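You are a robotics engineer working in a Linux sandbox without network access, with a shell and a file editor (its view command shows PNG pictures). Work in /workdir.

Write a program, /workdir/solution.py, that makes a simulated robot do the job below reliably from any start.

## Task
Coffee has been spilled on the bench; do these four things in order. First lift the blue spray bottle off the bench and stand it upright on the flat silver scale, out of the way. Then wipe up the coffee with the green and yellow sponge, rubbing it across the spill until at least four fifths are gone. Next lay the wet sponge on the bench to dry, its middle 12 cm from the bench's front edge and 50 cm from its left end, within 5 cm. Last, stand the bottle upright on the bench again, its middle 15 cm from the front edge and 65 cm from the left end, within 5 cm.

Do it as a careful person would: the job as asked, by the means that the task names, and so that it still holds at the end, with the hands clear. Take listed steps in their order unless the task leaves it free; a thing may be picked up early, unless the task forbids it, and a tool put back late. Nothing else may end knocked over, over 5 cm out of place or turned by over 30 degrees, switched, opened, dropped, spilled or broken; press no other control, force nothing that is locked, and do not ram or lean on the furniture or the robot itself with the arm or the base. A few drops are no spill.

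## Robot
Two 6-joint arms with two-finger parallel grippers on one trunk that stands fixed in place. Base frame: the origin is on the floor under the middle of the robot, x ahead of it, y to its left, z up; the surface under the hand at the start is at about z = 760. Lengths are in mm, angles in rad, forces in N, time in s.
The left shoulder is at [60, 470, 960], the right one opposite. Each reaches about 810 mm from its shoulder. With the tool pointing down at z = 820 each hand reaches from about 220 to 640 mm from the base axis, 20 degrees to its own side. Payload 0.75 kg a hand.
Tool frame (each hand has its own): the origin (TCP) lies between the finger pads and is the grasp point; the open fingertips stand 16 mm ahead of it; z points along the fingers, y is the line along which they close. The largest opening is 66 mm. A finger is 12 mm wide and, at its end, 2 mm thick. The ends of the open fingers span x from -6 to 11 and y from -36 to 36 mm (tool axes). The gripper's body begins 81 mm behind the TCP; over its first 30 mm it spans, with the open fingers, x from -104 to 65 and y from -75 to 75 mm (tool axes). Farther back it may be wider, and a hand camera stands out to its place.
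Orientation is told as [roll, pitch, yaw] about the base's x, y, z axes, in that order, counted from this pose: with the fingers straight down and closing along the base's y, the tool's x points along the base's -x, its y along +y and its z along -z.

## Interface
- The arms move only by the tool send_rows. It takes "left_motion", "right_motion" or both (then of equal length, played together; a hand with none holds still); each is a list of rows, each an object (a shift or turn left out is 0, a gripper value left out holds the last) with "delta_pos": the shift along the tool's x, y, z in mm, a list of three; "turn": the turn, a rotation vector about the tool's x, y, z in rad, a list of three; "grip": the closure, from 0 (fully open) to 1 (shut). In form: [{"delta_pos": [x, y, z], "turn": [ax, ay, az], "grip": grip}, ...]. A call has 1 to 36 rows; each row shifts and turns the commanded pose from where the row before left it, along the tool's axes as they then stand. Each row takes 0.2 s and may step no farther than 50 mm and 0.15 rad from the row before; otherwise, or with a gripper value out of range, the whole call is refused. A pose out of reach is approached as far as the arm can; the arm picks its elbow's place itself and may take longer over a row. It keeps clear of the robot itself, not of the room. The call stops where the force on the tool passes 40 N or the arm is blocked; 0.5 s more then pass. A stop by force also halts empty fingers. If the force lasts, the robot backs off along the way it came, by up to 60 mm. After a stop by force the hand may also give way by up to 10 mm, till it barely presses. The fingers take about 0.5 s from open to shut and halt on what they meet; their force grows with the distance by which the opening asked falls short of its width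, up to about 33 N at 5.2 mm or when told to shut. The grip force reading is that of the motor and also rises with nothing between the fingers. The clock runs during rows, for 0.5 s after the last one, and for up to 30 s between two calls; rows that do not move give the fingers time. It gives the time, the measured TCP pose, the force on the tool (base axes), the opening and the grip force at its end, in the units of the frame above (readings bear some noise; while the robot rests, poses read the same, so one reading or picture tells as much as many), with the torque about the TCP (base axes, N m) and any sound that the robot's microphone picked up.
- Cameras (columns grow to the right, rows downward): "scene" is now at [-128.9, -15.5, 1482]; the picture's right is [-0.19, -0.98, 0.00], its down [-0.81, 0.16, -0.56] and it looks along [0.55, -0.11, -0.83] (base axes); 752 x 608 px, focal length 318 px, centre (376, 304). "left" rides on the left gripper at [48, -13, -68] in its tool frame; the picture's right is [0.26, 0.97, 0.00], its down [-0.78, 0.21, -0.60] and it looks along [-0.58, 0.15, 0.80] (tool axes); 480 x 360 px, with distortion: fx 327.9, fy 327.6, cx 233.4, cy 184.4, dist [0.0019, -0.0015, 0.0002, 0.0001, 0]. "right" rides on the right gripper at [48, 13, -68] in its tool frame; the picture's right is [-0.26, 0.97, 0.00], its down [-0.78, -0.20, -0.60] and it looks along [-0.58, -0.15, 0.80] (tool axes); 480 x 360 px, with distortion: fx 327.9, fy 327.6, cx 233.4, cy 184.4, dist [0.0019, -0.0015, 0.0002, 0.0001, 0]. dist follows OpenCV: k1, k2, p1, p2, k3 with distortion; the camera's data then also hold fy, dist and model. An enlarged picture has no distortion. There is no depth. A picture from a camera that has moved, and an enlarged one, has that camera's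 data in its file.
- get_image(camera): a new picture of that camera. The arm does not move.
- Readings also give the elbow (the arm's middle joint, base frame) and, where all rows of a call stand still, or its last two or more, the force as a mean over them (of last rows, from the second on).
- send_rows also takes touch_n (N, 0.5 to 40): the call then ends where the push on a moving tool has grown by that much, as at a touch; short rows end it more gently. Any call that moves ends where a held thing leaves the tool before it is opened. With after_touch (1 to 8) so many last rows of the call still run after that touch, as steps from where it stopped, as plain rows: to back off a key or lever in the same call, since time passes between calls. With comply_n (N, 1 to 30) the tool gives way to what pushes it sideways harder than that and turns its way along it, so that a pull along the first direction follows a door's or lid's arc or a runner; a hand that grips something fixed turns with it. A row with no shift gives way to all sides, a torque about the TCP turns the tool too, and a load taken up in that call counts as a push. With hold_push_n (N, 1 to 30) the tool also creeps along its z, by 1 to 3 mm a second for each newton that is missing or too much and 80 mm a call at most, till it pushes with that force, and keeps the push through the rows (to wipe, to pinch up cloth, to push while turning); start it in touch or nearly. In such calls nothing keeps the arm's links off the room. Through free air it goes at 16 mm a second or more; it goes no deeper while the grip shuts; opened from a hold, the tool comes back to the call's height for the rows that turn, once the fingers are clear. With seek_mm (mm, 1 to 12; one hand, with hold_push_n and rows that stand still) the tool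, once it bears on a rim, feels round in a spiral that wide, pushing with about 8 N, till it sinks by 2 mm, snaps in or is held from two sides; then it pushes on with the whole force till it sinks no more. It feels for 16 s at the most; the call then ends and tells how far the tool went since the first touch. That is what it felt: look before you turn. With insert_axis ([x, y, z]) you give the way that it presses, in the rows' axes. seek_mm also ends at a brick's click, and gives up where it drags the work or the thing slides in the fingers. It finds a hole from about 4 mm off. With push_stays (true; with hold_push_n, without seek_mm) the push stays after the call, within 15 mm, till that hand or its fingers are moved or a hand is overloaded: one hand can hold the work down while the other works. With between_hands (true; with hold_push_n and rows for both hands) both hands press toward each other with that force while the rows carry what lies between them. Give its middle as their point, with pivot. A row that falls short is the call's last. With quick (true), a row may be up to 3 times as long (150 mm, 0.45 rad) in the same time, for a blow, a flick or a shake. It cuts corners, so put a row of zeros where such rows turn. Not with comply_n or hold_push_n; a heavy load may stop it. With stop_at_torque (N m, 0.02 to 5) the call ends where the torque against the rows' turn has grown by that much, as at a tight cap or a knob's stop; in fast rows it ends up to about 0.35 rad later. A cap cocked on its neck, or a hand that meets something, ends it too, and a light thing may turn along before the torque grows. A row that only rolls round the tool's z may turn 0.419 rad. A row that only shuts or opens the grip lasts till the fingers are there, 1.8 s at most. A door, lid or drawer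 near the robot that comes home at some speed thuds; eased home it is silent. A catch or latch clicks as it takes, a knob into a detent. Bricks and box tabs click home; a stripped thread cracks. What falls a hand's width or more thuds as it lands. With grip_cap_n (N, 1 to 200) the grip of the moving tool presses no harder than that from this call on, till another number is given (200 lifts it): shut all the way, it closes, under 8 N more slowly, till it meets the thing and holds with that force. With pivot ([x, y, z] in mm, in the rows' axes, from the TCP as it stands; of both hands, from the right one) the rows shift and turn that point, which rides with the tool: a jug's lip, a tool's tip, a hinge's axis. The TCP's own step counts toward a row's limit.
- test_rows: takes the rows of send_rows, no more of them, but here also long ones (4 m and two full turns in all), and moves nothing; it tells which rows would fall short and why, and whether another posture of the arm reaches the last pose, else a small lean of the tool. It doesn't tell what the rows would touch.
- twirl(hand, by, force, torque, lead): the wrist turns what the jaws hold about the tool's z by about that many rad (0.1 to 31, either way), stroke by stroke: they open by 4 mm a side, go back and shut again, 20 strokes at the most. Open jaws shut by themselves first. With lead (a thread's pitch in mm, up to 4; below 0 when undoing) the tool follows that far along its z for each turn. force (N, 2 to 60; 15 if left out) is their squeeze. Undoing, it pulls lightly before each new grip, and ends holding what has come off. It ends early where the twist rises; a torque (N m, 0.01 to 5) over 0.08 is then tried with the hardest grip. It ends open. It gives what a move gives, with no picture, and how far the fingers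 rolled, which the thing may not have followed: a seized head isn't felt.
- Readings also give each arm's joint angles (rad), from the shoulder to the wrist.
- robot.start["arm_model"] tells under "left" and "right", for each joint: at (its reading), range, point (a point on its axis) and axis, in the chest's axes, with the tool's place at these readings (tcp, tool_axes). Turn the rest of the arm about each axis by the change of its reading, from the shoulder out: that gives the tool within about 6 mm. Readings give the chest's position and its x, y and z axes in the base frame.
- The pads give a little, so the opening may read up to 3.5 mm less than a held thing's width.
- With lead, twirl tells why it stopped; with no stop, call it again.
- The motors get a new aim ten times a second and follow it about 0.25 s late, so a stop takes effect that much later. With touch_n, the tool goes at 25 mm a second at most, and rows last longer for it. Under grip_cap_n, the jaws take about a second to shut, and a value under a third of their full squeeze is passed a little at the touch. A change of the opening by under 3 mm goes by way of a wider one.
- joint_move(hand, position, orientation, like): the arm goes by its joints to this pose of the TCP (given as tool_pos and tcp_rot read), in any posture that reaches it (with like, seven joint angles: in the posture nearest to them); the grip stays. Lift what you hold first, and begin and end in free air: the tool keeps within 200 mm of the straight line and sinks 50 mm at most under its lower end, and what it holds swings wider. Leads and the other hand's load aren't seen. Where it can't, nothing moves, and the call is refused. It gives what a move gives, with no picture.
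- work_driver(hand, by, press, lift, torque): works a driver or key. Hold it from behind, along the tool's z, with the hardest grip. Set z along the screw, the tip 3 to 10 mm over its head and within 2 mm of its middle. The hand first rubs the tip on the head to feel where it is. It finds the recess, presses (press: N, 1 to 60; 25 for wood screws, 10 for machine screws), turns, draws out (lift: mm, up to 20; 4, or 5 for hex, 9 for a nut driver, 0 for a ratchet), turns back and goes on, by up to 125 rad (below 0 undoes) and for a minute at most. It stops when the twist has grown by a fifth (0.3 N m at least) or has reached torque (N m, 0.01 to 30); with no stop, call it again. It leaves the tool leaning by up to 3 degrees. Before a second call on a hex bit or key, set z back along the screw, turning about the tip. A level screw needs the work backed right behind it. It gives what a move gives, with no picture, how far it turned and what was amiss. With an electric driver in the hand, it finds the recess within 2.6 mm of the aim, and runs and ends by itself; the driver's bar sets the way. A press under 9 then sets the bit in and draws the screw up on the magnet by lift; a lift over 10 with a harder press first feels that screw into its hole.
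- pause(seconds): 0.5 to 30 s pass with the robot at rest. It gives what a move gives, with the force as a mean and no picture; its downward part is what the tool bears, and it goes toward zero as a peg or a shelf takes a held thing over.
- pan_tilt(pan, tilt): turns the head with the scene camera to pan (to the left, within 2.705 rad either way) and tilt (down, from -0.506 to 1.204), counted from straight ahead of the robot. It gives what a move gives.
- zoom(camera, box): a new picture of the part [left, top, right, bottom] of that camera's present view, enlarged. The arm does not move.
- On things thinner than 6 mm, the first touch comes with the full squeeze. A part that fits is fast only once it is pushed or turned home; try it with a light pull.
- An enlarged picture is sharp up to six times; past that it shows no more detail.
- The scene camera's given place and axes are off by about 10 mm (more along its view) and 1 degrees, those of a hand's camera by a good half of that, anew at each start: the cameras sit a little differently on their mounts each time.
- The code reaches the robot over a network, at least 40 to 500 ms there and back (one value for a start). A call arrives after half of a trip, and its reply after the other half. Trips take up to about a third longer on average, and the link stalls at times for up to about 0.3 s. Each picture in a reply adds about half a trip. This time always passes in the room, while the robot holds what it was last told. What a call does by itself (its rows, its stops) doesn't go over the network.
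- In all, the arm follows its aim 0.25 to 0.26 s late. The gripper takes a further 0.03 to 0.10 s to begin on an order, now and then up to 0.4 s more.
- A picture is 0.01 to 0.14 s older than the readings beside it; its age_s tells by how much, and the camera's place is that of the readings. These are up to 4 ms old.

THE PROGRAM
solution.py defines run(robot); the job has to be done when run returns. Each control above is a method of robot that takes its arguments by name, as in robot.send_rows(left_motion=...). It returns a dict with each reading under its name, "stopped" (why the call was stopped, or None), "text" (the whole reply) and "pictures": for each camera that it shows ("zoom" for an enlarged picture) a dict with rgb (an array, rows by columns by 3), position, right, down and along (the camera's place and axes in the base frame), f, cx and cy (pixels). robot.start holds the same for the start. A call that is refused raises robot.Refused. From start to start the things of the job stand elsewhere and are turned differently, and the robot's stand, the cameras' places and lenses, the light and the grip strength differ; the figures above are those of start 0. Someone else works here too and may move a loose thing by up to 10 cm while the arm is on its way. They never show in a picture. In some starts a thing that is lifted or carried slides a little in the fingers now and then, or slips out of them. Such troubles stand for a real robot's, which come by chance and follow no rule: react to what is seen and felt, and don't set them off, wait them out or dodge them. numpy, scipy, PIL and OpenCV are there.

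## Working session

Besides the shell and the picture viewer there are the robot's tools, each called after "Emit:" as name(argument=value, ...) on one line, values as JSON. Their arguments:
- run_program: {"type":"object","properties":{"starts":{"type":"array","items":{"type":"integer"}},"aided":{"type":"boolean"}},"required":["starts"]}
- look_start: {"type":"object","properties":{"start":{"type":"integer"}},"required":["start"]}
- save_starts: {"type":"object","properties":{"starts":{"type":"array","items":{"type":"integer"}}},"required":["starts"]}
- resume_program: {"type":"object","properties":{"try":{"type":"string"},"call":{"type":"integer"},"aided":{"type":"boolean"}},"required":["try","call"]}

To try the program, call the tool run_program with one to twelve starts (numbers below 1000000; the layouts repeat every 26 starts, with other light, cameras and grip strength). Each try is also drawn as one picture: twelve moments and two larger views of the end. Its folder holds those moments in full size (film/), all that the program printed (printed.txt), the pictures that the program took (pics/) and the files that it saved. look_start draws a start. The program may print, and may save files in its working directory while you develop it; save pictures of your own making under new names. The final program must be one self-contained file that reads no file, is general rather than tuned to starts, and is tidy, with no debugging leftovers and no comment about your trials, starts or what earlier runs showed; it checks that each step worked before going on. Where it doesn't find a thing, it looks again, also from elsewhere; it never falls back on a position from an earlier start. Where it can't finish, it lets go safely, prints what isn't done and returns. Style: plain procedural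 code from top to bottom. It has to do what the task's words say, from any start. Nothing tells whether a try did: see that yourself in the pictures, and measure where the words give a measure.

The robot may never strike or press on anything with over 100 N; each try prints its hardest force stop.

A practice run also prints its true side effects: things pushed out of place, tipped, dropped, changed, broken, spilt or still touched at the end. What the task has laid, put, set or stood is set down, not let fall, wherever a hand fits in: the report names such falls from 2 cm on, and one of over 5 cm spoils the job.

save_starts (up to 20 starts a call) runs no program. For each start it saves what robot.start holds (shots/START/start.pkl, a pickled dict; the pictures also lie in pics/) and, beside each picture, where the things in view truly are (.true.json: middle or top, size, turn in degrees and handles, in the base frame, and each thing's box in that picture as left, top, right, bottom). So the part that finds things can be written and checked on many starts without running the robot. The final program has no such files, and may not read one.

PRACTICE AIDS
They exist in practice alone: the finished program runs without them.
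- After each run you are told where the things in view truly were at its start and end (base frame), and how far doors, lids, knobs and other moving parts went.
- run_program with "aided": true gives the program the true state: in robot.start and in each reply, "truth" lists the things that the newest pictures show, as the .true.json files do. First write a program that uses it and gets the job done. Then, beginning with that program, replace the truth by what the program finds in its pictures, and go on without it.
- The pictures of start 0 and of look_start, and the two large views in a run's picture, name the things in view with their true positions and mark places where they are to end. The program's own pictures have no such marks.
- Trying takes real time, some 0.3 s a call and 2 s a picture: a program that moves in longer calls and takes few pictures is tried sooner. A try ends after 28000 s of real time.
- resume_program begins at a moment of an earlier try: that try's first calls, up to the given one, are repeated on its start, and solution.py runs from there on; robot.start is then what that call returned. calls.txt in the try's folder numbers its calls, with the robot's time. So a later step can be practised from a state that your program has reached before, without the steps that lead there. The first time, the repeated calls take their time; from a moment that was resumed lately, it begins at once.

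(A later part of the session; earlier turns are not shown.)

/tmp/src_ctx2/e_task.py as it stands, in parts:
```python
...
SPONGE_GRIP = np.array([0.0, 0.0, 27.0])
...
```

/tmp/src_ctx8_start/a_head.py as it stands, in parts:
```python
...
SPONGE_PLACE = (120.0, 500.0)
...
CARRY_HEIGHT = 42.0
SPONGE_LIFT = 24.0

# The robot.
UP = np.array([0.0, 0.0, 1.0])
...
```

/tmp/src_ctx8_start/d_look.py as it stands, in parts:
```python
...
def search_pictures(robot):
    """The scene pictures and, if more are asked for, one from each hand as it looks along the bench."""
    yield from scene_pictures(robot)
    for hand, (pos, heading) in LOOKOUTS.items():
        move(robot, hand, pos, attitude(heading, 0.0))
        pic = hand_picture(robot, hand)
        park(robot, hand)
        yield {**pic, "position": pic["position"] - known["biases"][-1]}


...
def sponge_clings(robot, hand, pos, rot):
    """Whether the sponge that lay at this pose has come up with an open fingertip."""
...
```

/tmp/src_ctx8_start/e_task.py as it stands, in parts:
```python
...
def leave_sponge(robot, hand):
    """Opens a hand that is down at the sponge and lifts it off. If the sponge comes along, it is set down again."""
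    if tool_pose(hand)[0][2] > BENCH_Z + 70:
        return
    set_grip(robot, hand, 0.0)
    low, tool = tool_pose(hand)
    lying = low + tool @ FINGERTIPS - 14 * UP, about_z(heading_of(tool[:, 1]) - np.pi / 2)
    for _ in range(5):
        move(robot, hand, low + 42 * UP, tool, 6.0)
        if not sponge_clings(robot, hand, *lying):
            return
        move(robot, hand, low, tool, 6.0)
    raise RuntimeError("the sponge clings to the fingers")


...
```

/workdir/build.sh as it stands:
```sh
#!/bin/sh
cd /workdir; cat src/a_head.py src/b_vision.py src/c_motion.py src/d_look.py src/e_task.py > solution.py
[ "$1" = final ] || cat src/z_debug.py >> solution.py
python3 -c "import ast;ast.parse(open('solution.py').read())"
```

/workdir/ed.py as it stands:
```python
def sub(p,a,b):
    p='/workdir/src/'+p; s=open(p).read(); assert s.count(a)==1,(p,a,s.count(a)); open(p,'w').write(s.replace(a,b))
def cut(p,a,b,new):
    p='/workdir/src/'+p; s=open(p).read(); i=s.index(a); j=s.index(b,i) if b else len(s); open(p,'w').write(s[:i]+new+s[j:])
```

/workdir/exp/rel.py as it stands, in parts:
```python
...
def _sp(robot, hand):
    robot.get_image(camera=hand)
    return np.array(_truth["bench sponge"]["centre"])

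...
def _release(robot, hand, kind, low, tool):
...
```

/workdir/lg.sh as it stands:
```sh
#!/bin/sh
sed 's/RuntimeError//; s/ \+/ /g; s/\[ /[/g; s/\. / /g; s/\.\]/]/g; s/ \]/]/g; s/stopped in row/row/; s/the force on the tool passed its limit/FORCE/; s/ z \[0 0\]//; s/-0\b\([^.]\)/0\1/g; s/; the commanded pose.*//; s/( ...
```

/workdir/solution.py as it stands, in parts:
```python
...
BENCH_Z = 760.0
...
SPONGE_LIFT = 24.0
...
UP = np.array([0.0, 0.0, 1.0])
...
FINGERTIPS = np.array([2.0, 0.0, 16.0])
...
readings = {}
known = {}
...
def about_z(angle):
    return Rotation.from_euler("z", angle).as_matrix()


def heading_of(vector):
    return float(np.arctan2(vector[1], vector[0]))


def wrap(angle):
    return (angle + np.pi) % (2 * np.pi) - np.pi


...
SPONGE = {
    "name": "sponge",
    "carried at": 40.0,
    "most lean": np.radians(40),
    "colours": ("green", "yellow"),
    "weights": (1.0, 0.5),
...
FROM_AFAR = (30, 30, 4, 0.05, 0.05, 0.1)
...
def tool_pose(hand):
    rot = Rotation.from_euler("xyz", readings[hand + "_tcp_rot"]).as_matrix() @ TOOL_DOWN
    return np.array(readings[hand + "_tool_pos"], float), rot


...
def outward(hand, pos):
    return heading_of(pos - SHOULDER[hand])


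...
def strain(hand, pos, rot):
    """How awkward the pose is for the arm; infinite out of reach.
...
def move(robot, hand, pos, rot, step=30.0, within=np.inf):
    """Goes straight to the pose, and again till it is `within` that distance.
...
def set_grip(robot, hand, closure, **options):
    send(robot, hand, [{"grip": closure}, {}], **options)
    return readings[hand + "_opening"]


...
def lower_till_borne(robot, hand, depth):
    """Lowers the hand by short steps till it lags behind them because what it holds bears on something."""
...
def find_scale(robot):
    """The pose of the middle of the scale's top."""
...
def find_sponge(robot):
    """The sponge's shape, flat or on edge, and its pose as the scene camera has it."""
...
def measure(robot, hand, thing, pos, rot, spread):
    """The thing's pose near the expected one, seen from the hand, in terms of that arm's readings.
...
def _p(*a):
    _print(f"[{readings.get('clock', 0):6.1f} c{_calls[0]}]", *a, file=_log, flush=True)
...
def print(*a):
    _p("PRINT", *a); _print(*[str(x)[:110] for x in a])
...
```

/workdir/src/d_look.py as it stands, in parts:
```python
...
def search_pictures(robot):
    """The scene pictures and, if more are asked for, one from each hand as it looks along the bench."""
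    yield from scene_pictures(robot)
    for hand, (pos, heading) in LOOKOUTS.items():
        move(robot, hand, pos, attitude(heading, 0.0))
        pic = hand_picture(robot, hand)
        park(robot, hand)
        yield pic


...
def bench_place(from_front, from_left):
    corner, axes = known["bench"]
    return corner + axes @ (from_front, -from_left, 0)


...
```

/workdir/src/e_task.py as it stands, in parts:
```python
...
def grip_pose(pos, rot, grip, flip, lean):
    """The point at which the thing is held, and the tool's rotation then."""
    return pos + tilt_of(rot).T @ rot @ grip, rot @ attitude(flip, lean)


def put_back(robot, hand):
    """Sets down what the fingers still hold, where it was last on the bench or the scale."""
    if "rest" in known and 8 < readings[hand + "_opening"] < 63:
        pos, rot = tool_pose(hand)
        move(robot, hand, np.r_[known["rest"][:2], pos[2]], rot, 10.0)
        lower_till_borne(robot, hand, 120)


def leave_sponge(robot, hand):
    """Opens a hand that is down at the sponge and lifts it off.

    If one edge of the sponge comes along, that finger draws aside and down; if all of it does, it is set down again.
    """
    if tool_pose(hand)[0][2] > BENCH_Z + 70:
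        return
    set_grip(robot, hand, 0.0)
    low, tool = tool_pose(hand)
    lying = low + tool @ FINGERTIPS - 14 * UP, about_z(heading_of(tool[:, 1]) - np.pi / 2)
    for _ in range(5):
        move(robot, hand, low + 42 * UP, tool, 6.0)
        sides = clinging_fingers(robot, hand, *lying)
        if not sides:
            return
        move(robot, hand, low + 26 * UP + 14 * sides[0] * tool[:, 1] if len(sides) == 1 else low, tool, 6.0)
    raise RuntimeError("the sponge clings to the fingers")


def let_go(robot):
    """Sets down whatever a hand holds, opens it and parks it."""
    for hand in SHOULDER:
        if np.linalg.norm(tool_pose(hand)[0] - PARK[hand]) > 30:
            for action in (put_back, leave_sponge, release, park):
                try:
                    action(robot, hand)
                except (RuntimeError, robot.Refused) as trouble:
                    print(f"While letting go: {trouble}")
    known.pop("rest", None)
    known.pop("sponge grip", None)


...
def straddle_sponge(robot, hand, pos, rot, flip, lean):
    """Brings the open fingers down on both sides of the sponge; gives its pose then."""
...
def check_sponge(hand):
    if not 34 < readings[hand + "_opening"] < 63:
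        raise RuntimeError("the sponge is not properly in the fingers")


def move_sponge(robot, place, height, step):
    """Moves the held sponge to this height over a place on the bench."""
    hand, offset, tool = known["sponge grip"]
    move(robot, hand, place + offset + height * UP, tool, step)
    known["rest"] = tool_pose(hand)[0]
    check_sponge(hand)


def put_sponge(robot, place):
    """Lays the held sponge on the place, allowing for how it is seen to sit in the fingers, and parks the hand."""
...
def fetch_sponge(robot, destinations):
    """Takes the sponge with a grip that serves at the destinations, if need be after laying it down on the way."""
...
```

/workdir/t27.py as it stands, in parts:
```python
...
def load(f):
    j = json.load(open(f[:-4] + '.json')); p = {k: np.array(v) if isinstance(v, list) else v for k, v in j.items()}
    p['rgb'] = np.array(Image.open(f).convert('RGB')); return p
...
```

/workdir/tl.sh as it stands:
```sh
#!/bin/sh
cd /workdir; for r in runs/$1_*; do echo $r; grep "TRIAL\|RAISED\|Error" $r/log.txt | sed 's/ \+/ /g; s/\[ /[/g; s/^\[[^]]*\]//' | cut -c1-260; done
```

```bash
cd /workdir && python3 - <<'E'
s = open("exp/rel.py").read()
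s = s[:s.index("KINDS =")]
s += '''
def _slide(robot, hand, low, tool, way_):
    ahead = about_z(heading_of(tool[:, 1]) - np.pi / 2)[:, 0]
    out = low + 3 * UP + way_ * 72 * ahead
    move(robot, hand, out, tool, 8.0)
    move(robot, hand, out + 39 * UP, tool, 10.0)

KINDS = ["slide", "slide", "fast", "slide", "slide", "roll"]
def _cycle(robot):
    rng = random.Random(int(readings["left_tool_pos"][0] * 10))
    known["scale"] = find_scale(robot)
    shape, seen = find_sponge(robot)
    home = np.array([385.0, seen[0][1] + 10, BENCH_Z])
    fetch_sponge(robot, [home])
    hand = known["sponge grip"][0]
    for i in range(18):
        kind = KINDS[i % len(KINDS)]
        place = home + (rng.uniform(-15, 15), rng.uniform(-15, 15), 0)
        try:
            if "sponge grip" not in known:
                fetch_sponge(robot, [place])
            hand, offset, worktool = known["sponge grip"]
            known["sponge grip"] = hand, offset, about_z(wrap(outward(hand, place) + rng.uniform(-0.6, 0.6) - heading_of(worktool[:, 1]) + np.pi / 2)) @ worktool
            move_sponge(robot, place, SPONGE_LIFT, 25.0)
            move_sponge(robot, place, -1, 6.0)
            _, offset, worktool = known.pop("sponge grip"); known.pop("rest")
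            set_grip(robot, hand, 0.0)
            low, tool = tool_pose(hand)
            before = _sp(robot, hand)
            if kind == "slide": _slide(robot, hand, low, tool, -1)
            else: _release(robot, hand, kind, low, tool)
            after = _sp(robot, hand)
            _p("RESULT", kind, "cling" if after[2] > 779 else "free", after - before, "lean", round(np.degrees(np.arccos(-tool[2, 2]))))
            for k in range(4):
                if after[2] <= 779: break
                here = np.r_[tool_pose(hand)[0][:2], low[2]]
                move(robot, hand, here, tool, 8.0)
                _slide(robot, hand, here, tool, (-1) ** (k + 1))
                after = _sp(robot, hand)
                _p("RECOVER", "cling" if after[2] > 779 else "free", after - before)
            if after[2] > 779: return True
            pos = after - 16 * UP + low + tool @ FINGERTIPS - 11 * UP - (before - 16 * UP)
            rot = about_z(heading_of(tool[:, 1]) - np.pi / 2)
            lean = np.radians(rng.choice([0, 0, 10, 20, 30]))
            tips, t2 = grip_pose(pos, rot, SPONGE_GRIP, 0.0, lean)
            if strain(hand, tips + 30 * UP, t2) > 0.5: lean = 0.0; tips, t2 = grip_pose(pos, rot, SPONGE_GRIP, 0.0, lean)
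            move(robot, hand, tips + t2 @ (25, 0, -90), t2, 25.0)
            pos, rot = measure(robot, hand, SPONGE, pos, rot, FROM_AFAR)
            pos, rot = straddle_sponge(robot, hand, pos, rot, 0.0, lean)
            set_grip(robot, hand, 1.0, grip_cap_n=7)
            held, t3 = tool_pose(hand)
            known["rest"] = held
            known["sponge grip"] = hand, np.r_[0, 0, held[2] - BENCH_Z], t3
            move(robot, hand, held + SPONGE_LIFT * UP, t3, 12.0)
            check_sponge(hand)
        except RuntimeError as e:
            print("trouble", e); let_go(robot)
    move_sponge(robot, place, -1, 6.0); set_grip(robot, hand, 0.0); _slide(robot, hand, *tool_pose(hand), -1)
    return True
STEPS = STEPS[:1] + (("cycle", _cycle),)
'''
open("exp/rel2.py", "w").write(s)
E
python3 - <<'E'
import sys; sys.path.insert(0, "/workdir")
from ed import *
sub("e_task.py", "move(robot, hand, low + 26 * UP + 14 * sides[0] * tool[:, 1] if len(sides) == 1 else low, tool, 6.0)", "move(robot, hand, low, tool, 6.0)")
E
./build.sh; cat exp/rel2.py >> solution.py
```

```text
(no output)
```

Emit:
run_program(starts=[49,56,55,57], aided=true)

```text
start 49: the program ran to its end; ended at 871 s after 417 calls; force stops 1, the hardest at 40 N; side effects: sponge was laid on the spill, not wiped over it; picture: runs/040_start49/film.png
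truly, at the start (base frame, mm): glass cleaner bottle middle [430.0, -7.0, 872.0], turned -58.0 degrees; flat digital scale pan top [378.0, -200.0, 778.0], turned -90.0 degrees; bench sponge middle [383.0, 290.0, 776.0]; bench front top [410.0, -350.0, 760.0], turned -90.0 degrees; glass cleaner bottle trigger middle [413.0, 19.0, 940.0], turned to -0.0 degrees (shut 0.0, open 20.0); flat digital scale middle [360.0, -200.0, 769.0], turned -90.0 degrees; flat digital scale tare button middle [274.0, -255.0, 779.0], slid to -0.0 (shut 0.0, open 2.0); undersize washer middle [519.0, -122.0, 765.0], turned -90.0 degrees; black hex nut middle [520.0, -83.0, 767.0], turned -70.0 degrees; thin hex bolt middle [516.0, -42.0, 768.0], turned -12.0 degrees; blue goods tray middle [540.0, -80.0, 771.0], turned -90.0 degrees; ink pad middle [528.0, 310.0, 767.0], turned -90.0 degrees; large washer middle [560.0, -120.0, 765.0], turned -90.0 degrees; long hex bolt middle [560.0, -40.0, 769.0], turned 10.0 degrees; pen middle [525.0, 100.0, 765.0], turned -94.0 degrees; count key middle [625.0, 181.0, 804.0], slid to -0.0 (shut 0.0, open 4.0)
truly, at the end (base frame, mm): glass cleaner bottle middle [430.0, -7.0, 872.0], turned -58.0 degrees; flat digital scale pan top [378.0, -200.0, 778.0], turned -90.0 degrees; bench sponge middle [385.0, 303.0, 776.0]; bench front top [410.0, -350.0, 760.0], turned -90.0 degrees; blue dust cloth middle [350.0, 489.0, 764.0], its own corners [[234.0, 592.0, 764.0], [247.0, 375.0, 763.0], [463.0, 388.0, 768.0], [453.0, 603.0, 765.0]], 100% lying open; ink pad middle [529.0, 310.0, 767.0], turned -90.0 degrees; old yellow lot card middle [528.0, 520.0, 760.0], its own corners [[493.0, 585.0, 760.0], [487.0, 459.0, 760.0], [563.0, 455.0, 760.0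], [569.0, 581.0, 760.0]], 100% lying open; ink pad lid middle [603.0, 310.0, 765.0], turned to 182.0 degrees (shut 0.0, open 182.0); pen middle [525.0, 100.0, 765.0], turned -94.0 degrees; white lot card middle [620.0, 480.0, 760.0], turned -86.0 degrees; count key middle [625.0, 181.0, 804.0], slid to -0.0 (shut 0.0, open 4.0); glass cleaner bottle trigger middle [413.0, 19.0, 940.0], turned to -0.0 degrees (shut 0.0, open 20.0); rig console cord middle [695.0, 321.0, 780.0]; measure key middle [625.0, 127.0, 804.0], slid to -0.0 (shut 0.0, open 4.0); flat digital scale tare button middle [274.0, -255.0, 779.0], slid to -0.0 (shut 0.0, open 2.0); add to lot key middle [625.0, 73.0, 804.0], slid to -0.0 (shut 0.0, open 4.0)
truly, parts that move: glass cleaner bottle trigger turns from 0 (shut) to 20 (open) degrees: -0 at the start, -0 to -0 on the way, -0 at the end; flat digital scale tare button slides from 0 (shut) to 2 (open) mm: -0 at the start, -0 to -0 on the way, -0 at the end; count key slides from 0 (shut) to 4 (open) mm: -0 at the start, -0 to -0 on the way, -0 at the end; ink pad lid turns from 0 (shut) to 182 (open) degrees: 182 at the start, 182 to 182 on the way, 182 at the end; main switch turns from -22 (shut) to 22 (open) degrees: 22 at the start, 22 to 22 on the way, 22 at the end; measure key slides from 0 (shut) to 4 (open) mm: -0 at the start, -0 to -0 on the way, -0 at the end; add to lot key slides from 0 (shut) to 4 (open) mm: -0 at the start, -0 to -0 on the way, -0 at the end; clear lot key slides from 0 (shut) to 4 (open) mm: -0 at the start, -0 to -0 on the way, -0 at the end
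Starting afresh, as the sponge is not where it was seen
trouble the left arm was stopped: stopped in row 5 (left hand): the force on the tool passed its limit at 40 N (the re
While letting go: the sponge clings to the fingers
trouble the sponge stood on its edge
trouble the left arm fell short of its aim
All four steps are done.

start 56: the program ran to its end; ended at 716 s after 400 calls; force stops 0; side effects: sponge was laid on the spill, not wiped over it; picture: runs/040_start56/film.png
truly, at the start (base frame, mm): glass cleaner bottle middle [424.0, -16.0, 872.0], turned -170.0 degrees; flat digital scale pan top [378.0, -200.0, 778.0], turned -90.0 degrees; bench sponge middle [409.0, 288.0, 776.0]; bench front top [410.0, -350.0, 760.0], turned -90.0 degrees; glass cleaner bottle trigger middle [455.0, -10.0, 940.0], turned to -0.0 degrees (shut 0.0, open 20.0); flat digital scale middle [360.0, -200.0, 769.0], turned -90.0 degrees; flat digital scale tare button middle [274.0, -255.0, 779.0], slid to -0.0 (shut 0.0, open 2.0); black hex nut middle [520.0, -83.0, 767.0], turned -70.0 degrees; thin hex bolt middle [516.0, -42.0, 768.0], turned -12.0 degrees; undersize washer middle [519.0, -122.0, 765.0], turned -90.0 degrees; blue goods tray middle [540.0, -80.0, 771.0], turned -90.0 degrees; long hex bolt middle [560.0, -40.0, 769.0], turned 10.0 degrees; large washer middle [560.0, -120.0, 765.0], turned -90.0 degrees; pen middle [525.0, 100.0, 765.0], turned -94.0 degrees; clear lot key middle [625.0, 19.0, 804.0], slid to -0.0 (shut 0.0, open 4.0); grey console cable middle [635.0, -134.0, 765.0]
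truly, at the end (base frame, mm): glass cleaner bottle middle [424.0, -16.0, 872.0], turned -170.0 degrees; flat digital scale pan top [378.0, -200.0, 778.0], turned -90.0 degrees; bench sponge middle [401.0, 303.0, 776.0]; bench front top [410.0, -350.0, 760.0], turned -90.0 degrees; blue dust cloth middle [362.0, 487.0, 764.0], its own corners [[230.0, 570.0, 764.0], [280.0, 358.0, 763.0], [492.0, 406.0, 768.0], [444.0, 617.0, 765.0]], 100% lying open; ink pad middle [528.0, 310.0, 767.0], turned -90.0 degrees; ink pad lid middle [602.0, 310.0, 765.0], turned to 182.0 degrees (shut 0.0, open 182.0); pen middle [525.0, 100.0, 765.0], turned -94.0 degrees; old yellow lot card middle [528.0, 520.0, 760.0], its own corners [[493.0, 585.0, 760.0], [487.0, 459.0, 760.0], [563.0, 455.0, 760.0], [569.0, 581.0, 760.0]], 100% lying open; count key middle [625.0, 181.0, 804.0], slid to -0.0 (shut 0.0, open 4.0); white lot card middle [620.0, 480.0, 760.0], turned -86.0 degrees; measure key middle [625.0, 127.0, 804.0], slid to -0.0 (shut 0.0, open 4.0); main switch middle [675.0, 184.0, 832.0], turned to 22.0 degrees (shut -22.0, open 22.0); rig console cord middle [695.0, 321.0, 780.0]; add to lot key middle [625.0, 73.0, 804.0], slid to -0.0 (shut 0.0, open 4.0); flat digital scale tare button middle [274.0, -255.0, 779.0], slid to -0.0 (shut 0.0, open 2.0)
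truly, parts that move: glass cleaner bottle trigger turns from 0 (shut) to 20 (open) degrees: -0 at the start, -0 to -0 on the way, -0 at the end; flat digital scale tare button slides from 0 (shut) to 2 (open) mm: -0 at the start, -0 to -0 on the way, -0 at the end; clear lot key slides from 0 (shut) to 4 (open) mm: -0 at the start, -0 to -0 on the way, -0 at the end; ink pad lid turns from 0 (shut) to 182 (open) degrees: 182 at the start, 182 to 182 on the way, 182 at the end; count key slides from 0 (shut) to 4 (open) mm: -0 at the start, -0 to -0 on the way, -0 at the end; main switch turns from -22 (shut) to 22 (open) degrees: 22 at the start, 22 to 22 on the way, 22 at the end; measure key slides from 0 (shut) to 4 (open) mm: -0 at the start, -0 to -0 on the way, -0 at the end; back light switch turns from -22 (shut) to 22 (open) degrees: 22 at the start, 22 to 22 on the way, 22 at the end
trouble the left arm fell short of its aim
While letting go: the sponge clings to the fingers
trouble the left arm fell short of its aim
All four steps are done.

start 55: the program ran to its end; ended at 695 s after 361 calls; force stops 0; side effects: none; picture: runs/040_start55/film.png
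truly, at the start (base frame, mm): glass cleaner bottle middle [403.0, 18.0, 872.0], turned -83.0 degrees; flat digital scale pan top [378.0, -200.0, 778.0], turned -90.0 degrees; bench sponge middle [374.0, 219.0, 776.0]; bench front top [410.0, -350.0, 760.0], turned -90.0 degrees; glass cleaner bottle trigger middle [399.0, 49.0, 940.0], turned to -0.0 degrees (shut 0.0, open 20.0); flat digital scale middle [360.0, -200.0, 769.0], turned -90.0 degrees; flat digital scale tare button middle [274.0, -255.0, 779.0], slid to -0.0 (shut 0.0, open 2.0); undersize washer middle [519.0, -122.0, 765.0], turned -90.0 degrees; black hex nut middle [520.0, -83.0, 767.0], turned -70.0 degrees; blue goods tray middle [540.0, -80.0, 771.0], turned -90.0 degrees; ink pad middle [528.0, 310.0, 767.0], turned -90.0 degrees; large washer middle [560.0, -120.0, 765.0], turned -90.0 degrees; long hex bolt middle [560.0, -40.0, 769.0], turned 10.0 degrees; pen middle [525.0, 100.0, 765.0], turned -94.0 degrees; count key middle [625.0, 181.0, 804.0], slid to -0.0 (shut 0.0, open 4.0); measure key middle [625.0, 127.0, 804.0], slid to -0.0 (shut 0.0, open 4.0)
truly, at the end (base frame, mm): glass cleaner bottle middle [403.0, 18.0, 872.0], turned -83.0 degrees; flat digital scale pan top [378.0, -200.0, 778.0], turned -90.0 degrees; bench sponge middle [388.0, 242.0, 776.0]; bench front top [410.0, -350.0, 760.0], turned -90.0 degrees; ink pad middle [528.0, 310.0, 767.0], turned -90.0 degrees; blue dust cloth middle [350.0, 489.0, 764.0], its own corners [[234.0, 593.0, 764.0], [245.0, 376.0, 763.0], [463.0, 387.0, 767.0], [453.0, 602.0, 765.0]], 100% lying open; glass cleaner bottle trigger middle [399.0, 49.0, 940.0], turned to -0.0 degrees (shut 0.0, open 20.0); pen middle [525.0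, 100.0, 765.0], turned -94.0 degrees; ink pad lid middle [602.0, 310.0, 765.0], turned to 182.0 degrees (shut 0.0, open 182.0); count key middle [625.0, 181.0, 804.0], slid to -0.0 (shut 0.0, open 4.0); old yellow lot card middle [528.0, 520.0, 760.0], its own corners [[493.0, 585.0, 760.0], [487.0, 458.0, 760.0], [563.0, 454.0, 760.0], [569.0, 581.0, 760.0]], 100% lying open; measure key middle [625.0, 127.0, 804.0], slid to -0.0 (shut 0.0, open 4.0); white lot card middle [620.0, 480.0, 760.0], turned -86.0 degrees; add to lot key middle [625.0, 73.0, 804.0], slid to -0.0 (shut 0.0, open 4.0); rig console cord middle [695.0, 321.0, 780.0]; flat digital scale tare button middle [274.0, -255.0, 779.0], slid to -0.0 (shut 0.0, open 2.0)
truly, parts that move: glass cleaner bottle trigger turns from 0 (shut) to 20 (open) degrees: -0 at the start, -0 to -0 on the way, -0 at the end; flat digital scale tare button slides from 0 (shut) to 2 (open) mm: -0 at the start, -0 to -0 on the way, -0 at the end; count key slides from 0 (shut) to 4 (open) mm: -0 at the start, -0 to -0 on the way, -0 at the end; measure key slides from 0 (shut) to 4 (open) mm: -0 at the start, -0 to -0 on the way, -0 at the end; clear lot key slides from 0 (shut) to 4 (open) mm: -0 at the start, -0 to -0 on the way, -0 at the end; ink pad lid turns from 0 (shut) to 182 (open) degrees: 182 at the start, 182 to 182 on the way, 182 at the end; main switch turns from -22 (shut) to 22 (open) degrees: 22 at the start, 22 to 22 on the way, 22 at the end; back light switch turns from -22 (shut) to 22 (open) degrees: 22 at the start, 22 to 22 on the way, 22 at the end
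All four steps are done.

start 57: the program ran to its end; ended at 658 s after 342 calls; force stops 1, the hardest at 40 N; side effects: sponge was laid on the spill, not wiped over it; picture: runs/040_start57/film.png
truly, at the start (base frame, mm): glass cleaner bottle middle [420.0, -1.0, 872.0], turned -56.0 degrees; flat digital scale pan top [378.0, -200.0, 778.0], turned -90.0 degrees; bench sponge middle [384.0, 271.0, 776.0]; bench front top [410.0, -350.0, 760.0], turned -90.0 degrees; glass cleaner bottle trigger middle [403.0, 25.0, 940.0], turned to -0.0 degrees (shut 0.0, open 20.0); flat digital scale middle [360.0, -200.0, 769.0], turned -90.0 degrees; flat digital scale tare button middle [274.0, -255.0, 779.0], slid to -0.0 (shut 0.0, open 2.0); pen middle [525.0, 100.0, 765.0], turned -94.0 degrees; ink pad middle [528.0, 310.0, 767.0], turned -90.0 degrees; count key middle [625.0, 181.0, 804.0], slid to -0.0 (shut 0.0, open 4.0); measure key middle [625.0, 127.0, 804.0], slid to -0.0 (shut 0.0, open 4.0); add to lot key middle [625.0, 73.0, 804.0], slid to -0.0 (shut 0.0, open 4.0); main switch middle [675.0, 184.0, 832.0], turned to 22.0 degrees (shut -22.0, open 22.0); ink pad lid middle [602.0, 310.0, 765.0], turned to 182.0 degrees (shut 0.0, open 182.0); back light switch middle [675.0, 138.0, 832.0], turned to 22.0 degrees (shut -22.0, open 22.0); black hex nut middle [520.0, -83.0, 767.0], turned -70.0 degrees
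truly, at the end (base frame, mm): glass cleaner bottle middle [420.0, -1.0, 872.0], turned -56.0 degrees; flat digital scale pan top [378.0, -200.0, 778.0], turned -90.0 degrees; bench sponge middle [362.0, 292.0, 776.0]; bench front top [410.0, -350.0, 760.0], turned -90.0 degrees; blue dust cloth middle [350.0, 489.0, 764.0], its own corners [[234.0, 593.0, 764.0], [245.0, 376.0, 763.0], [463.0, 387.0, 767.0], [453.0, 602.0, 765.0]], 100% lying open; flat digital scale tare button middle [274.0, -255.0, 779.0], slid to -0.0 (shut 0.0, open 2.0); old yellow lot card middle [528.0, 520.0, 760.0], its own corners [[493.0, 585.0, 760.0], [487.0, 459.0, 760.0], [563.0, 455.0, 760.0], [569.0, 581.0, 760.0]], 100% lying open; ink pad middle [528.0, 310.0, 767.0], turned -90.0 degrees; red reject tray middle [594.0, -412.0, 774.0], turned -90.0 degrees; flat digital scale middle [360.0, -200.0, 769.0], turned -90.0 degrees; white lot card middle [620.0, 480.0, 760.0], turned -86.0 degrees; green pass tray middle [594.0, -335.0, 774.0], turned -90.0 degrees; ink pad lid middle [602.0, 310.0, 765.0], turned to 182.0 degrees (shut 0.0, open 182.0)
truly, parts that move: glass cleaner bottle trigger turns from 0 (shut) to 20 (open) degrees: -0 at the start, -0 to -0 on the way, -0 at the end; flat digital scale tare button slides from 0 (shut) to 2 (open) mm: -0 at the start, -0 to -0 on the way, -0 at the end; count key slides from 0 (shut) to 4 (open) mm: -0 at the start, -0 to -0 on the way, -0 at the end; measure key slides from 0 (shut) to 4 (open) mm: -0 at the start, -0 to -0 on the way, -0 at the end; add to lot key slides from 0 (shut) to 4 (open) mm: -0 at the start, -0 to -0 on the way, -0 at the end; main switch turns from -22 (shut) to 22 (open) degrees: 22 at the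 start, 22 to 22 on the way, 22 at the end; ink pad lid turns from 0 (shut) to 182 (open) degrees: 182 at the start, 182 to 182 on the way, 182 at the end; back light switch turns from -22 (shut) to 22 (open) degrees: 22 at the start, 22 to 22 on the way, 22 at the end
trouble the left arm fell short of its aim
While letting go: the left arm was stopped: stopped in row 2 (left hand): the force on the tool passed its lim
CRASH
```

```bash
cd /workdir; for s in 49 56 55 57; do echo == $s; grep -h "RESULT\|RECOVER\|PRINT\|Trace" runs/040_start$s/log.txt | sed 's/^\[[^]]*\] //; s/ \+/ /g; s/RESULT //; s/\. / /g; s/\.\]/]/; s/lean //' | cut -c1-70 | tr '\n' ';'; echo; done
```

```text
== 49
PRINT Starting afresh, as the sponge is not where it was seen;slide free [0 1 0] 5;slide free [-1 0 0] 10;fast cling [ 0 -2 23] 2;RECOVER free [ 1 -1 0];slide free [0 0 0] 22;slide free [0 0 0] 1;roll cling [-1 7 32] 28;RECOVER cling [ 0 5 17];RECOVER cling [ 0 5 17];RECOVER cling [ 0 5 17];PRINT trouble the left arm was stopped: stopped in row 5 (left hand): ;PRINT While letting go: the sponge clings to the fingers;PRINT trouble the sponge stood on its edge;slide free [-2 2 0] 5;fast cling [ 5 1 11] 2;RECOVER free [1 0 0];slide free [0 1 0] 29;slide free [0 0 0] 2;PRINT trouble the left arm fell short of its aim;slide free [-4 2 0] 7;slide free [-1 0 0] 1;fast free [ 9 -1 0] 1;slide free [-1 -1 0] 11;slide free [-1 1 0] 1;roll free [ 9 11 0] 2;PRINT All four steps are done.;
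== 56
slide free [-1 1 0] 1;slide free [-25 29 0] 20;PRINT trouble the left arm fell short of its aim;PRINT While letting go: the sponge clings to the fingers;slide free [-1 1 0] 1;slide free [0 0 0] 1;roll free [9 9 0] 1;slide free [-2 1 0] 28;PRINT trouble the left arm fell short of its aim;slide free [0 0 0] 0;fast free [-1 -1 0] 2;slide free [-2 1 0] 10;slide free [-1 2 0] 10;roll free [ 8 10 0] 10;slide free [-1 1 0] 2;slide free [-1 0 0] 19;fast cling [-4 -9 13] 1;RECOVER free [ 3 -3 0];slide free [-1 2 0] 1;slide free [-1 1 0] 1;roll cling [ 3 1 40] 1;RECOVER free [0 8 0];PRINT All four steps are done.;
== 55
slide free [0 1 0] 1;slide free [0 1 0] 2;fast cling [-3 -5 12] 1;RECOVER free [-13 28 0];slide free [0 2 0] 11;slide free [-2 5 0] 1;roll free [ -5 -14 0] 1;slide free [-7 4 0] 20;slide free [-1 0 0] 11;fast cling [ 3 3 12] 11;RECOVER free [0 1 0];slide free [-4 16 0] 0;slide free [-2 1 0] 19;roll free [ 0 -2 1] 29;slide free [-7 2 0] 1;slide free [-1 1 0] 10;fast free [-1 0 0] 1;slide free [-2 3 0] 2;slide free [0 1 0] 10;roll cling [ 1 -2 37] 1;RECOVER cling [-51 37 11];RECOVER free [-38 35 0];PRINT All four steps are done.;
== 57
slide free [0 0 0] 1;slide free [-1 0 0] 9;fast free [1 6 0] 18;slide free [0 0 0] 1;slide free [-3 5 0] 1;roll free [ 0 -11 0] 2;slide free [-1 1 0] 1;slide free [-1 0 0] 2;fast free [0 0 0] 29;slide free [-2 1 0] 1;slide free [0 0 0] 18;roll free [8 7 0] 1;slide free [-2 1 0] 28;slide free [0 0 0] 1;fast free [-3 6 0] 28;slide free [0 0 0] 1;slide free [0 1 0] 2;PRINT trouble the left arm fell short of its aim;PRINT While letting go: the left arm was stopped: stopped in row 2 (le;Traceback (most recent call last):;
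```

```bash
cd /workdir && for s in 57 56; do echo == $s; ./lg.sh 040_start$s | grep -B7 -A9 "trouble the left arm fell" | grep -v "^--" | cut -c1-135 | head -34; done; tail -4 runs/040_start57/log.txt
```

```text
== 57
[615.9 c319] move l at [375.5 306.7 826] err [-1 -1.2 0.2] rot 0.4 w 316 F [-12 0 3] op 65.6
[618.1 c320] move l at [376.3 308.6 805.2] err [-0.2 0.7 0.4] rot 0.4 w 316 F [1 0 5] op 65.6
[623.8 c322] measure -> ([355.9 284.3 759.1], <yaw -54.7 z [2.2 -0.5]>) d [4.3 -0.8 1] in tool [-6.3 0.8 7.5] fit55 q [84 97] err [-0.1
[626.2 c323] move l at [352.3 288.8 782.8] err [-0.5 -0.5 -2.4] rot 0.3 w 262 F [-8 5 6] op 65.6
[628.4 c324] set_grip -> 52.00 [353.6 288.2 782.8] 4.5
[629.8 c325] move l at [352.9 287.5 808] err [-0.7 -0.7 1.2] rot 0.7 w 263 F [-2 -2 -8] op 52.0
[632.4 c326] move RAISED ('the left arm fell short of its aim') 
[632.4 c326] PRINT trouble the left arm fell short of its aim
[633.6 c327] move l at [356.6 294.1 803.9] err [3 5.9 0] rot 0.5 w 252 F [12 -5 -6] op 52.0
[634.8 c328] move l at [355.6 293.8 797.9] err [-1 -0.3 -1] rot 0.8 w 253 F [-9 6 6] op 52.0
[635.7 c329] move l at [355.9 293.6 798] err [-0.7 -0.5 5.1] rot 0.8 w 254 F [-8 7 4] op 52.0
[637.9 c330] move l at [355.7 292.5 793.7] err [-0.9 -1.6 0.7] rot 1.4 w 256 F [-9 5 5] op 52.0
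[639.1 c331] move l at [357.8 293.2 791.7] err [1.2 -0.9 3] rot 1.5 w 257 F [-8 7 6] op 52.0
[640.3 c332] move l at [356.7 294.4 783.9] err [0.1 0.3 -2.8] rot 2.8 w 244 F [3 -1 6] op 52.0
[641.5 c333] move l at [355.6 293.9 778.7] err [-1 -0.2 -0.2] rot 1.8 w 249 F [-10 5 7] op 52.2
[643.2 c334] move l at [357.6 293.8 777.1] err [1 -0.3 3.4] rot 0.4 w 251 F [-17 10 17] op 50.8
[644.6 c335] send RAISED ('the left arm was stopped: row 2 (left hand): FORCE at 40 N 
== 56
[101.3 c54] move l at [377.8 361.6 824.4] err [-0.3 -1.1 0.2] rot 0.4 w 326 F [-12 -2 2] op 66.1
[103.5 c55] move l at [378.6 362.6 803.4] err [0.5 -0.1 0.2] rot 0.2 w 325 F [5 0 5] op 66.1
[109.1 c57] measure -> ([355.5 341.9 757.6], <yaw -64.1 z [1.4 -2.7]>) d [4.5 -1.1 1.8] in tool [-5.3 0.3 7.2] fit10 q [89 5] err [-5.5
[112.5 c59] move l at [354.1 346.4 785.9] err [1 -0.4 2.1] rot 0.6 w 257 F [-3 -1 -8] op 66.1
[114.8 c60] set_grip -> 50.10 [356.1 346.3 787.7] 4.0
[116.1 c61] move l at [355.4 347.2 810.7] err [-0.7 0.9 -1] rot 0.2 w 259 F [0 0 -8] op 50.1
[119.2 c62] move RAISED ('the left arm fell short of its aim') 
[119.2 c62] PRINT trouble the left arm fell short of its aim
[120.5 c63] move l at [355.3 345.3 810.4] err [-0.8 -1 3.1] rot 0.9 w 232 F [10 -7 -7] op 50.1
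[121.7 c64] move l at [354 346 803.7] err [-1.3 0.7 -1.7] rot 0.8 w 232 F [-6 5 4] op 50.1
[123.2 c65] move l at [353.5 346.1 798.4] err [-1.8 0.8 -0.3] rot 1.5 w 233 F [-9 5 5] op 50.1
[124.3 c66] move l at [355.2 344.8 794.2] err [-0.1 -0.5 0.8] rot 1.7 w 236 F [-9 6 6] op 50.1
[125.5 c67] move l at [358.1 346 787.9] err [2.8 0.7 -1.3] rot 3.4 w 223 F [5 -3 7] op 50.4
[126.7 c68] move l at [356.9 345.2 784.1] err [1.6 -0.1 1.2] rot 1.4 w 230 F [-10 5 6] op 50.4
[127.8 c69] move l at [357.3 345.1 781.4] err [2 -0.2 2.3] rot 0.6 w 231 F [-7 5 13] op 50.7
[128.9 c70] move l at [358.1 344.5 779.9] err [2.8 -0.8 3.5] rot 0.8 w 231 F [0 1 22] op 50.7
[130.0 c71] move l at [358.6 343.3 779.4] err [3.3 -2 4.5] rot 1.2 w 231 F [-1 -2 28] op 51.0
[296.8 c165] set_grip -> 66.10 [397 297.3 780] 0.1
[300.6 c167] move l at [327 301.5 786.3] err [1.9 -0.2 3.3] rot 0.5 w 237 F [10 -8 -8] op 66.1
[302.6 c168] move l at [324.4 302.5 822] err [-0.7 0.8 0] rot 0.4 w 238 F [-2 1 -7] op 66.1
[302.6 c169] RESULT slide free [-2 1 0] lean 28
[304.6 c170] move l at [357.8 299.9 845.1] err [-2.6 -0.4 -4.1] rot 0.8 w 325 F [-11 6 0] op 66.1
[304.6 c171] measure -> ([404.3 305.5 757.7], <yaw -4.4 z [-2.1 -1.1]>) d [3.7 7.7 3.8] in tool [-36.4 7.9 62.3] fit29 q [100 96] err [
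[306.8 c172] move RAISED ('the left arm fell short of its aim') 
[306.8 c172] PRINT trouble the left arm fell short of its aim
[307.9 c173] set_grip -> 66.10 [369.1 305.3 842.5] 0.1
[309.6 c174] move l at [356.2 311 902.7] err [-3.8 4 -1.5] rot 0.8 w 332 F [-2 1 -11] op 66.1
[312.0 c175] move l at [356.7 313.8 1049.7] err [0.5 2.8 -0.3] rot 1.3 w 414 F [-1 -2 -10] op 66.1
[313.1 c176] move RAISED ('the left arm fell short of its aim') 
[314.2 c177] move l at [349.8 327.7 1085.6] err [-2.1 2.3 -7.3] rot 1.0 w 436 F [-10 5 -10] op 66.1
[318.6 c178] let_go 
[318.6 c180] find_sponge -> ({..}, ([407.9 321.1 760], <yaw 177.5>)) fit30 q [100 97] err [8.9 11.1 0]
[318.6 c180] plan_carry -> ((left, 3.14, 0.00, 0.00), [374.6 306.2 760]) 
[322.0 c181] move l at [373.5 317.7 1053.5] err [-2.3 2.2 3.5] rot 0.9 w 456 F [-11 8 -6] op 66.1
    hand, offset, tool = known["sponge grip"]
                         ~~~~~^^^^^^^^^^^^^^^
KeyError: 'sponge grip'
```

```bash
cd /workdir && python3 - <<'E'
import pickle, numpy as np
from scipy.spatial.transform import Rotation as R
np.set_printoptions(precision=2, suppress=True, linewidth=170)
m = pickle.load(open("shots/100/start.pkl","rb"))["arm_model"]["left"]
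print(np.array(m["range"]).T)
S=np.array([60,470,960.])
for run, calls in (("040_start57",(326,)),("040_start56",(62,172,176))):
    L = pickle.load(open(f"runs/{run}/joints.pkl","rb"))
    for e in L:
        if e["call"] in calls:
            p, r = e["pose"]; g, gr = e["got"]
            print(run, e["call"], "aim", p, "w", (p-200*r[:,2]-S), "got", g, "rot", np.degrees(R.from_matrix(gr.T@r).magnitude()).round(1))
            print("   start", e["path"][0], "\n   want ", e["path"][-1], "\n   end  ", e["end"])
import glob
w=[]
for f in glob.glob("runs/03[1-4]*/joints.pkl"):
    L=pickle.load(open(f,"rb"))
    w.append(min(np.linalg.norm(e["pose"][0]-200*e["pose"][1][:,2]-(S if e["hand"]=="left" else S*(1,-1,1))) for e in L))
print(np.sort(w).round())
E
```

```text
[[-3.05 -1.82  0.    0.03 -3.05 -1.83 -3.05]
 [ 3.05  1.22  0.    3.11  3.05  2.2   3.05]]
040_start57 326 aim [378.99 296.51 806.8 ] w [ 224.65 -165.97   22.99] got [364.5 294.7 803.9] rot 26.2
   start [ 0.4   0.18  0.    2.44  1.23  0.29 -1.71] 
   want  [ 0.64  0.22  0.    2.38  1.99 -0.28 -1.45] 
   end   [ 0.52  0.19  0.    2.46  1.24  0.01 -1.2 ]
040_start56 62 aim [374.87 318.55 811.7 ] w [ 223.18 -143.88   29.28] got [366.  329.1 807.3] rot 20.1
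   start [ 0.16  0.16  0.    2.45  1.04  0.44 -1.9 ] 
   want  [ 0.57  0.17  0.    2.42  2.06 -0.25 -1.65] 
   end   [ 0.42  0.14  0.    2.5   0.81  0.02 -0.83]
040_start56 172 aim [403.87 317.47 831.28] w [306.35 -95.68  59.33] got [369.3 305.1 842.8] rot 14.9
   start [ 0.57  0.13  0.    2.2   3.   -0.67 -2.53] 
   want  [ 0.3   0.21  0.    2.2   3.6  -0.51 -3.27] 
   end   [ 0.52  0.14  0.    2.2   3.04 -0.63 -2.61]
040_start56 176 aim [ 310.  450. 1070.] w [250. -20. 310.] got [ 351.9  325.4 1052.9] rot 10.7
   start [ 0.54 -0.19  0.    1.83  3.04 -1.33 -2.65] 
   want  [ 0.08 -0.36  0.    1.9   3.14 -1.6  -3.14] 
   end   [ 0.52 -0.21  0.    1.84  3.04 -1.36 -2.67]
[256. 275. 297. 298. 300. 300. 302. 305. 306. 311. 312. 315. 316. 321. 324. 325. 326. 329. 329. 332. 334. 334. 335. 338. 338. 342. 349. 353. 359. 364. 370. 373.]
```

```bash
cd /workdir && cp /tmp/src_ctx8_start/d_look.py /tmp/src_ctx8_start/z_debug.py src/ && python3 - <<'E'
from ed import *
sub("d_look.py", '''        yield {**pic, "position": pic["position"] - known["biases"][-1]}
''', '''        yield pic
''')
cut("e_task.py", "def put_back(", "def let_go(", '''def put_back(robot, hand):
    """Sets down what the fingers still hold, where it was last on the bench or the scale."""
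    if "rest" in known and 8 < readings[hand + "_opening"] < 63:
        pos, rot = tool_pose(hand)
        move(robot, hand, np.r_[known["rest"][:2], pos[2]], rot, 10.0)
        if "sponge grip" in known:
            move(robot, hand, np.r_[known["rest"][:2], BENCH_Z + known["sponge grip"][1][2]], rot, 6.0)
        else:
            lower_till_borne(robot, hand, 120)


def leave_sponge(robot, hand):
    """Opens a hand that is down at the sponge and takes it off. If the sponge comes along, it is set down again.

    A fingertip that rises past the sponge's edge may snag on it, so fingers that held it first slide off its end.
    """
    if tool_pose(hand)[0][2] > BENCH_Z + 70:
        return
    first = -SPONGE_SLIDE if readings[hand + "_opening"] < 63 else 0.0
    set_grip(robot, hand, 0.0)
    low, tool = tool_pose(hand)
    lengthwise = about_z(heading_of(tool[:, 1]) - np.pi / 2)
    for slide in (first, SPONGE_SLIDE, -SPONGE_SLIDE, -SPONGE_SLIDE):
        for shift in ((slide, 0, 3), (slide, 0, 42), (0, 0, 42)):
            move(robot, hand, low + lengthwise @ shift, tool, 9.0)
        if not sponge_clings(robot, hand, low + tool @ FINGERTIPS - 14 * UP, lengthwise):
            return
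        move(robot, hand, low, tool, 6.0)
    raise RuntimeError("the sponge clings to the fingers")


''')
sub("a_head.py", "SPONGE_LIFT = 24.0\n", "SPONGE_LIFT = 24.0\nSPONGE_SLIDE = 72.0\n")
E
grep -n "known.pop\|del known" src/e_task.py; ./build.sh; cat >> solution.py <<'E'

def _cycle(robot):
    for i in range(5):
        place = bench_place(SPONGE_PLACE[0] + 15 * (i % 2), SPONGE_PLACE[1] - 30 * (i % 3))
        try:
            if "sponge grip" not in known: fetch_sponge(robot, [place])
            put_sponge(robot, place)
        except RuntimeError as e:
            print("trouble", e); let_go(robot)
    return True
STEPS = STEPS[:3] + (("cycle", _cycle),) + STEPS[3:]
E
```

```text
99:    known.pop("rest", None)
100:    known.pop("sponge grip", None)
179:    del known["rest"]
276:    del known["sponge grip"], known["rest"]
```

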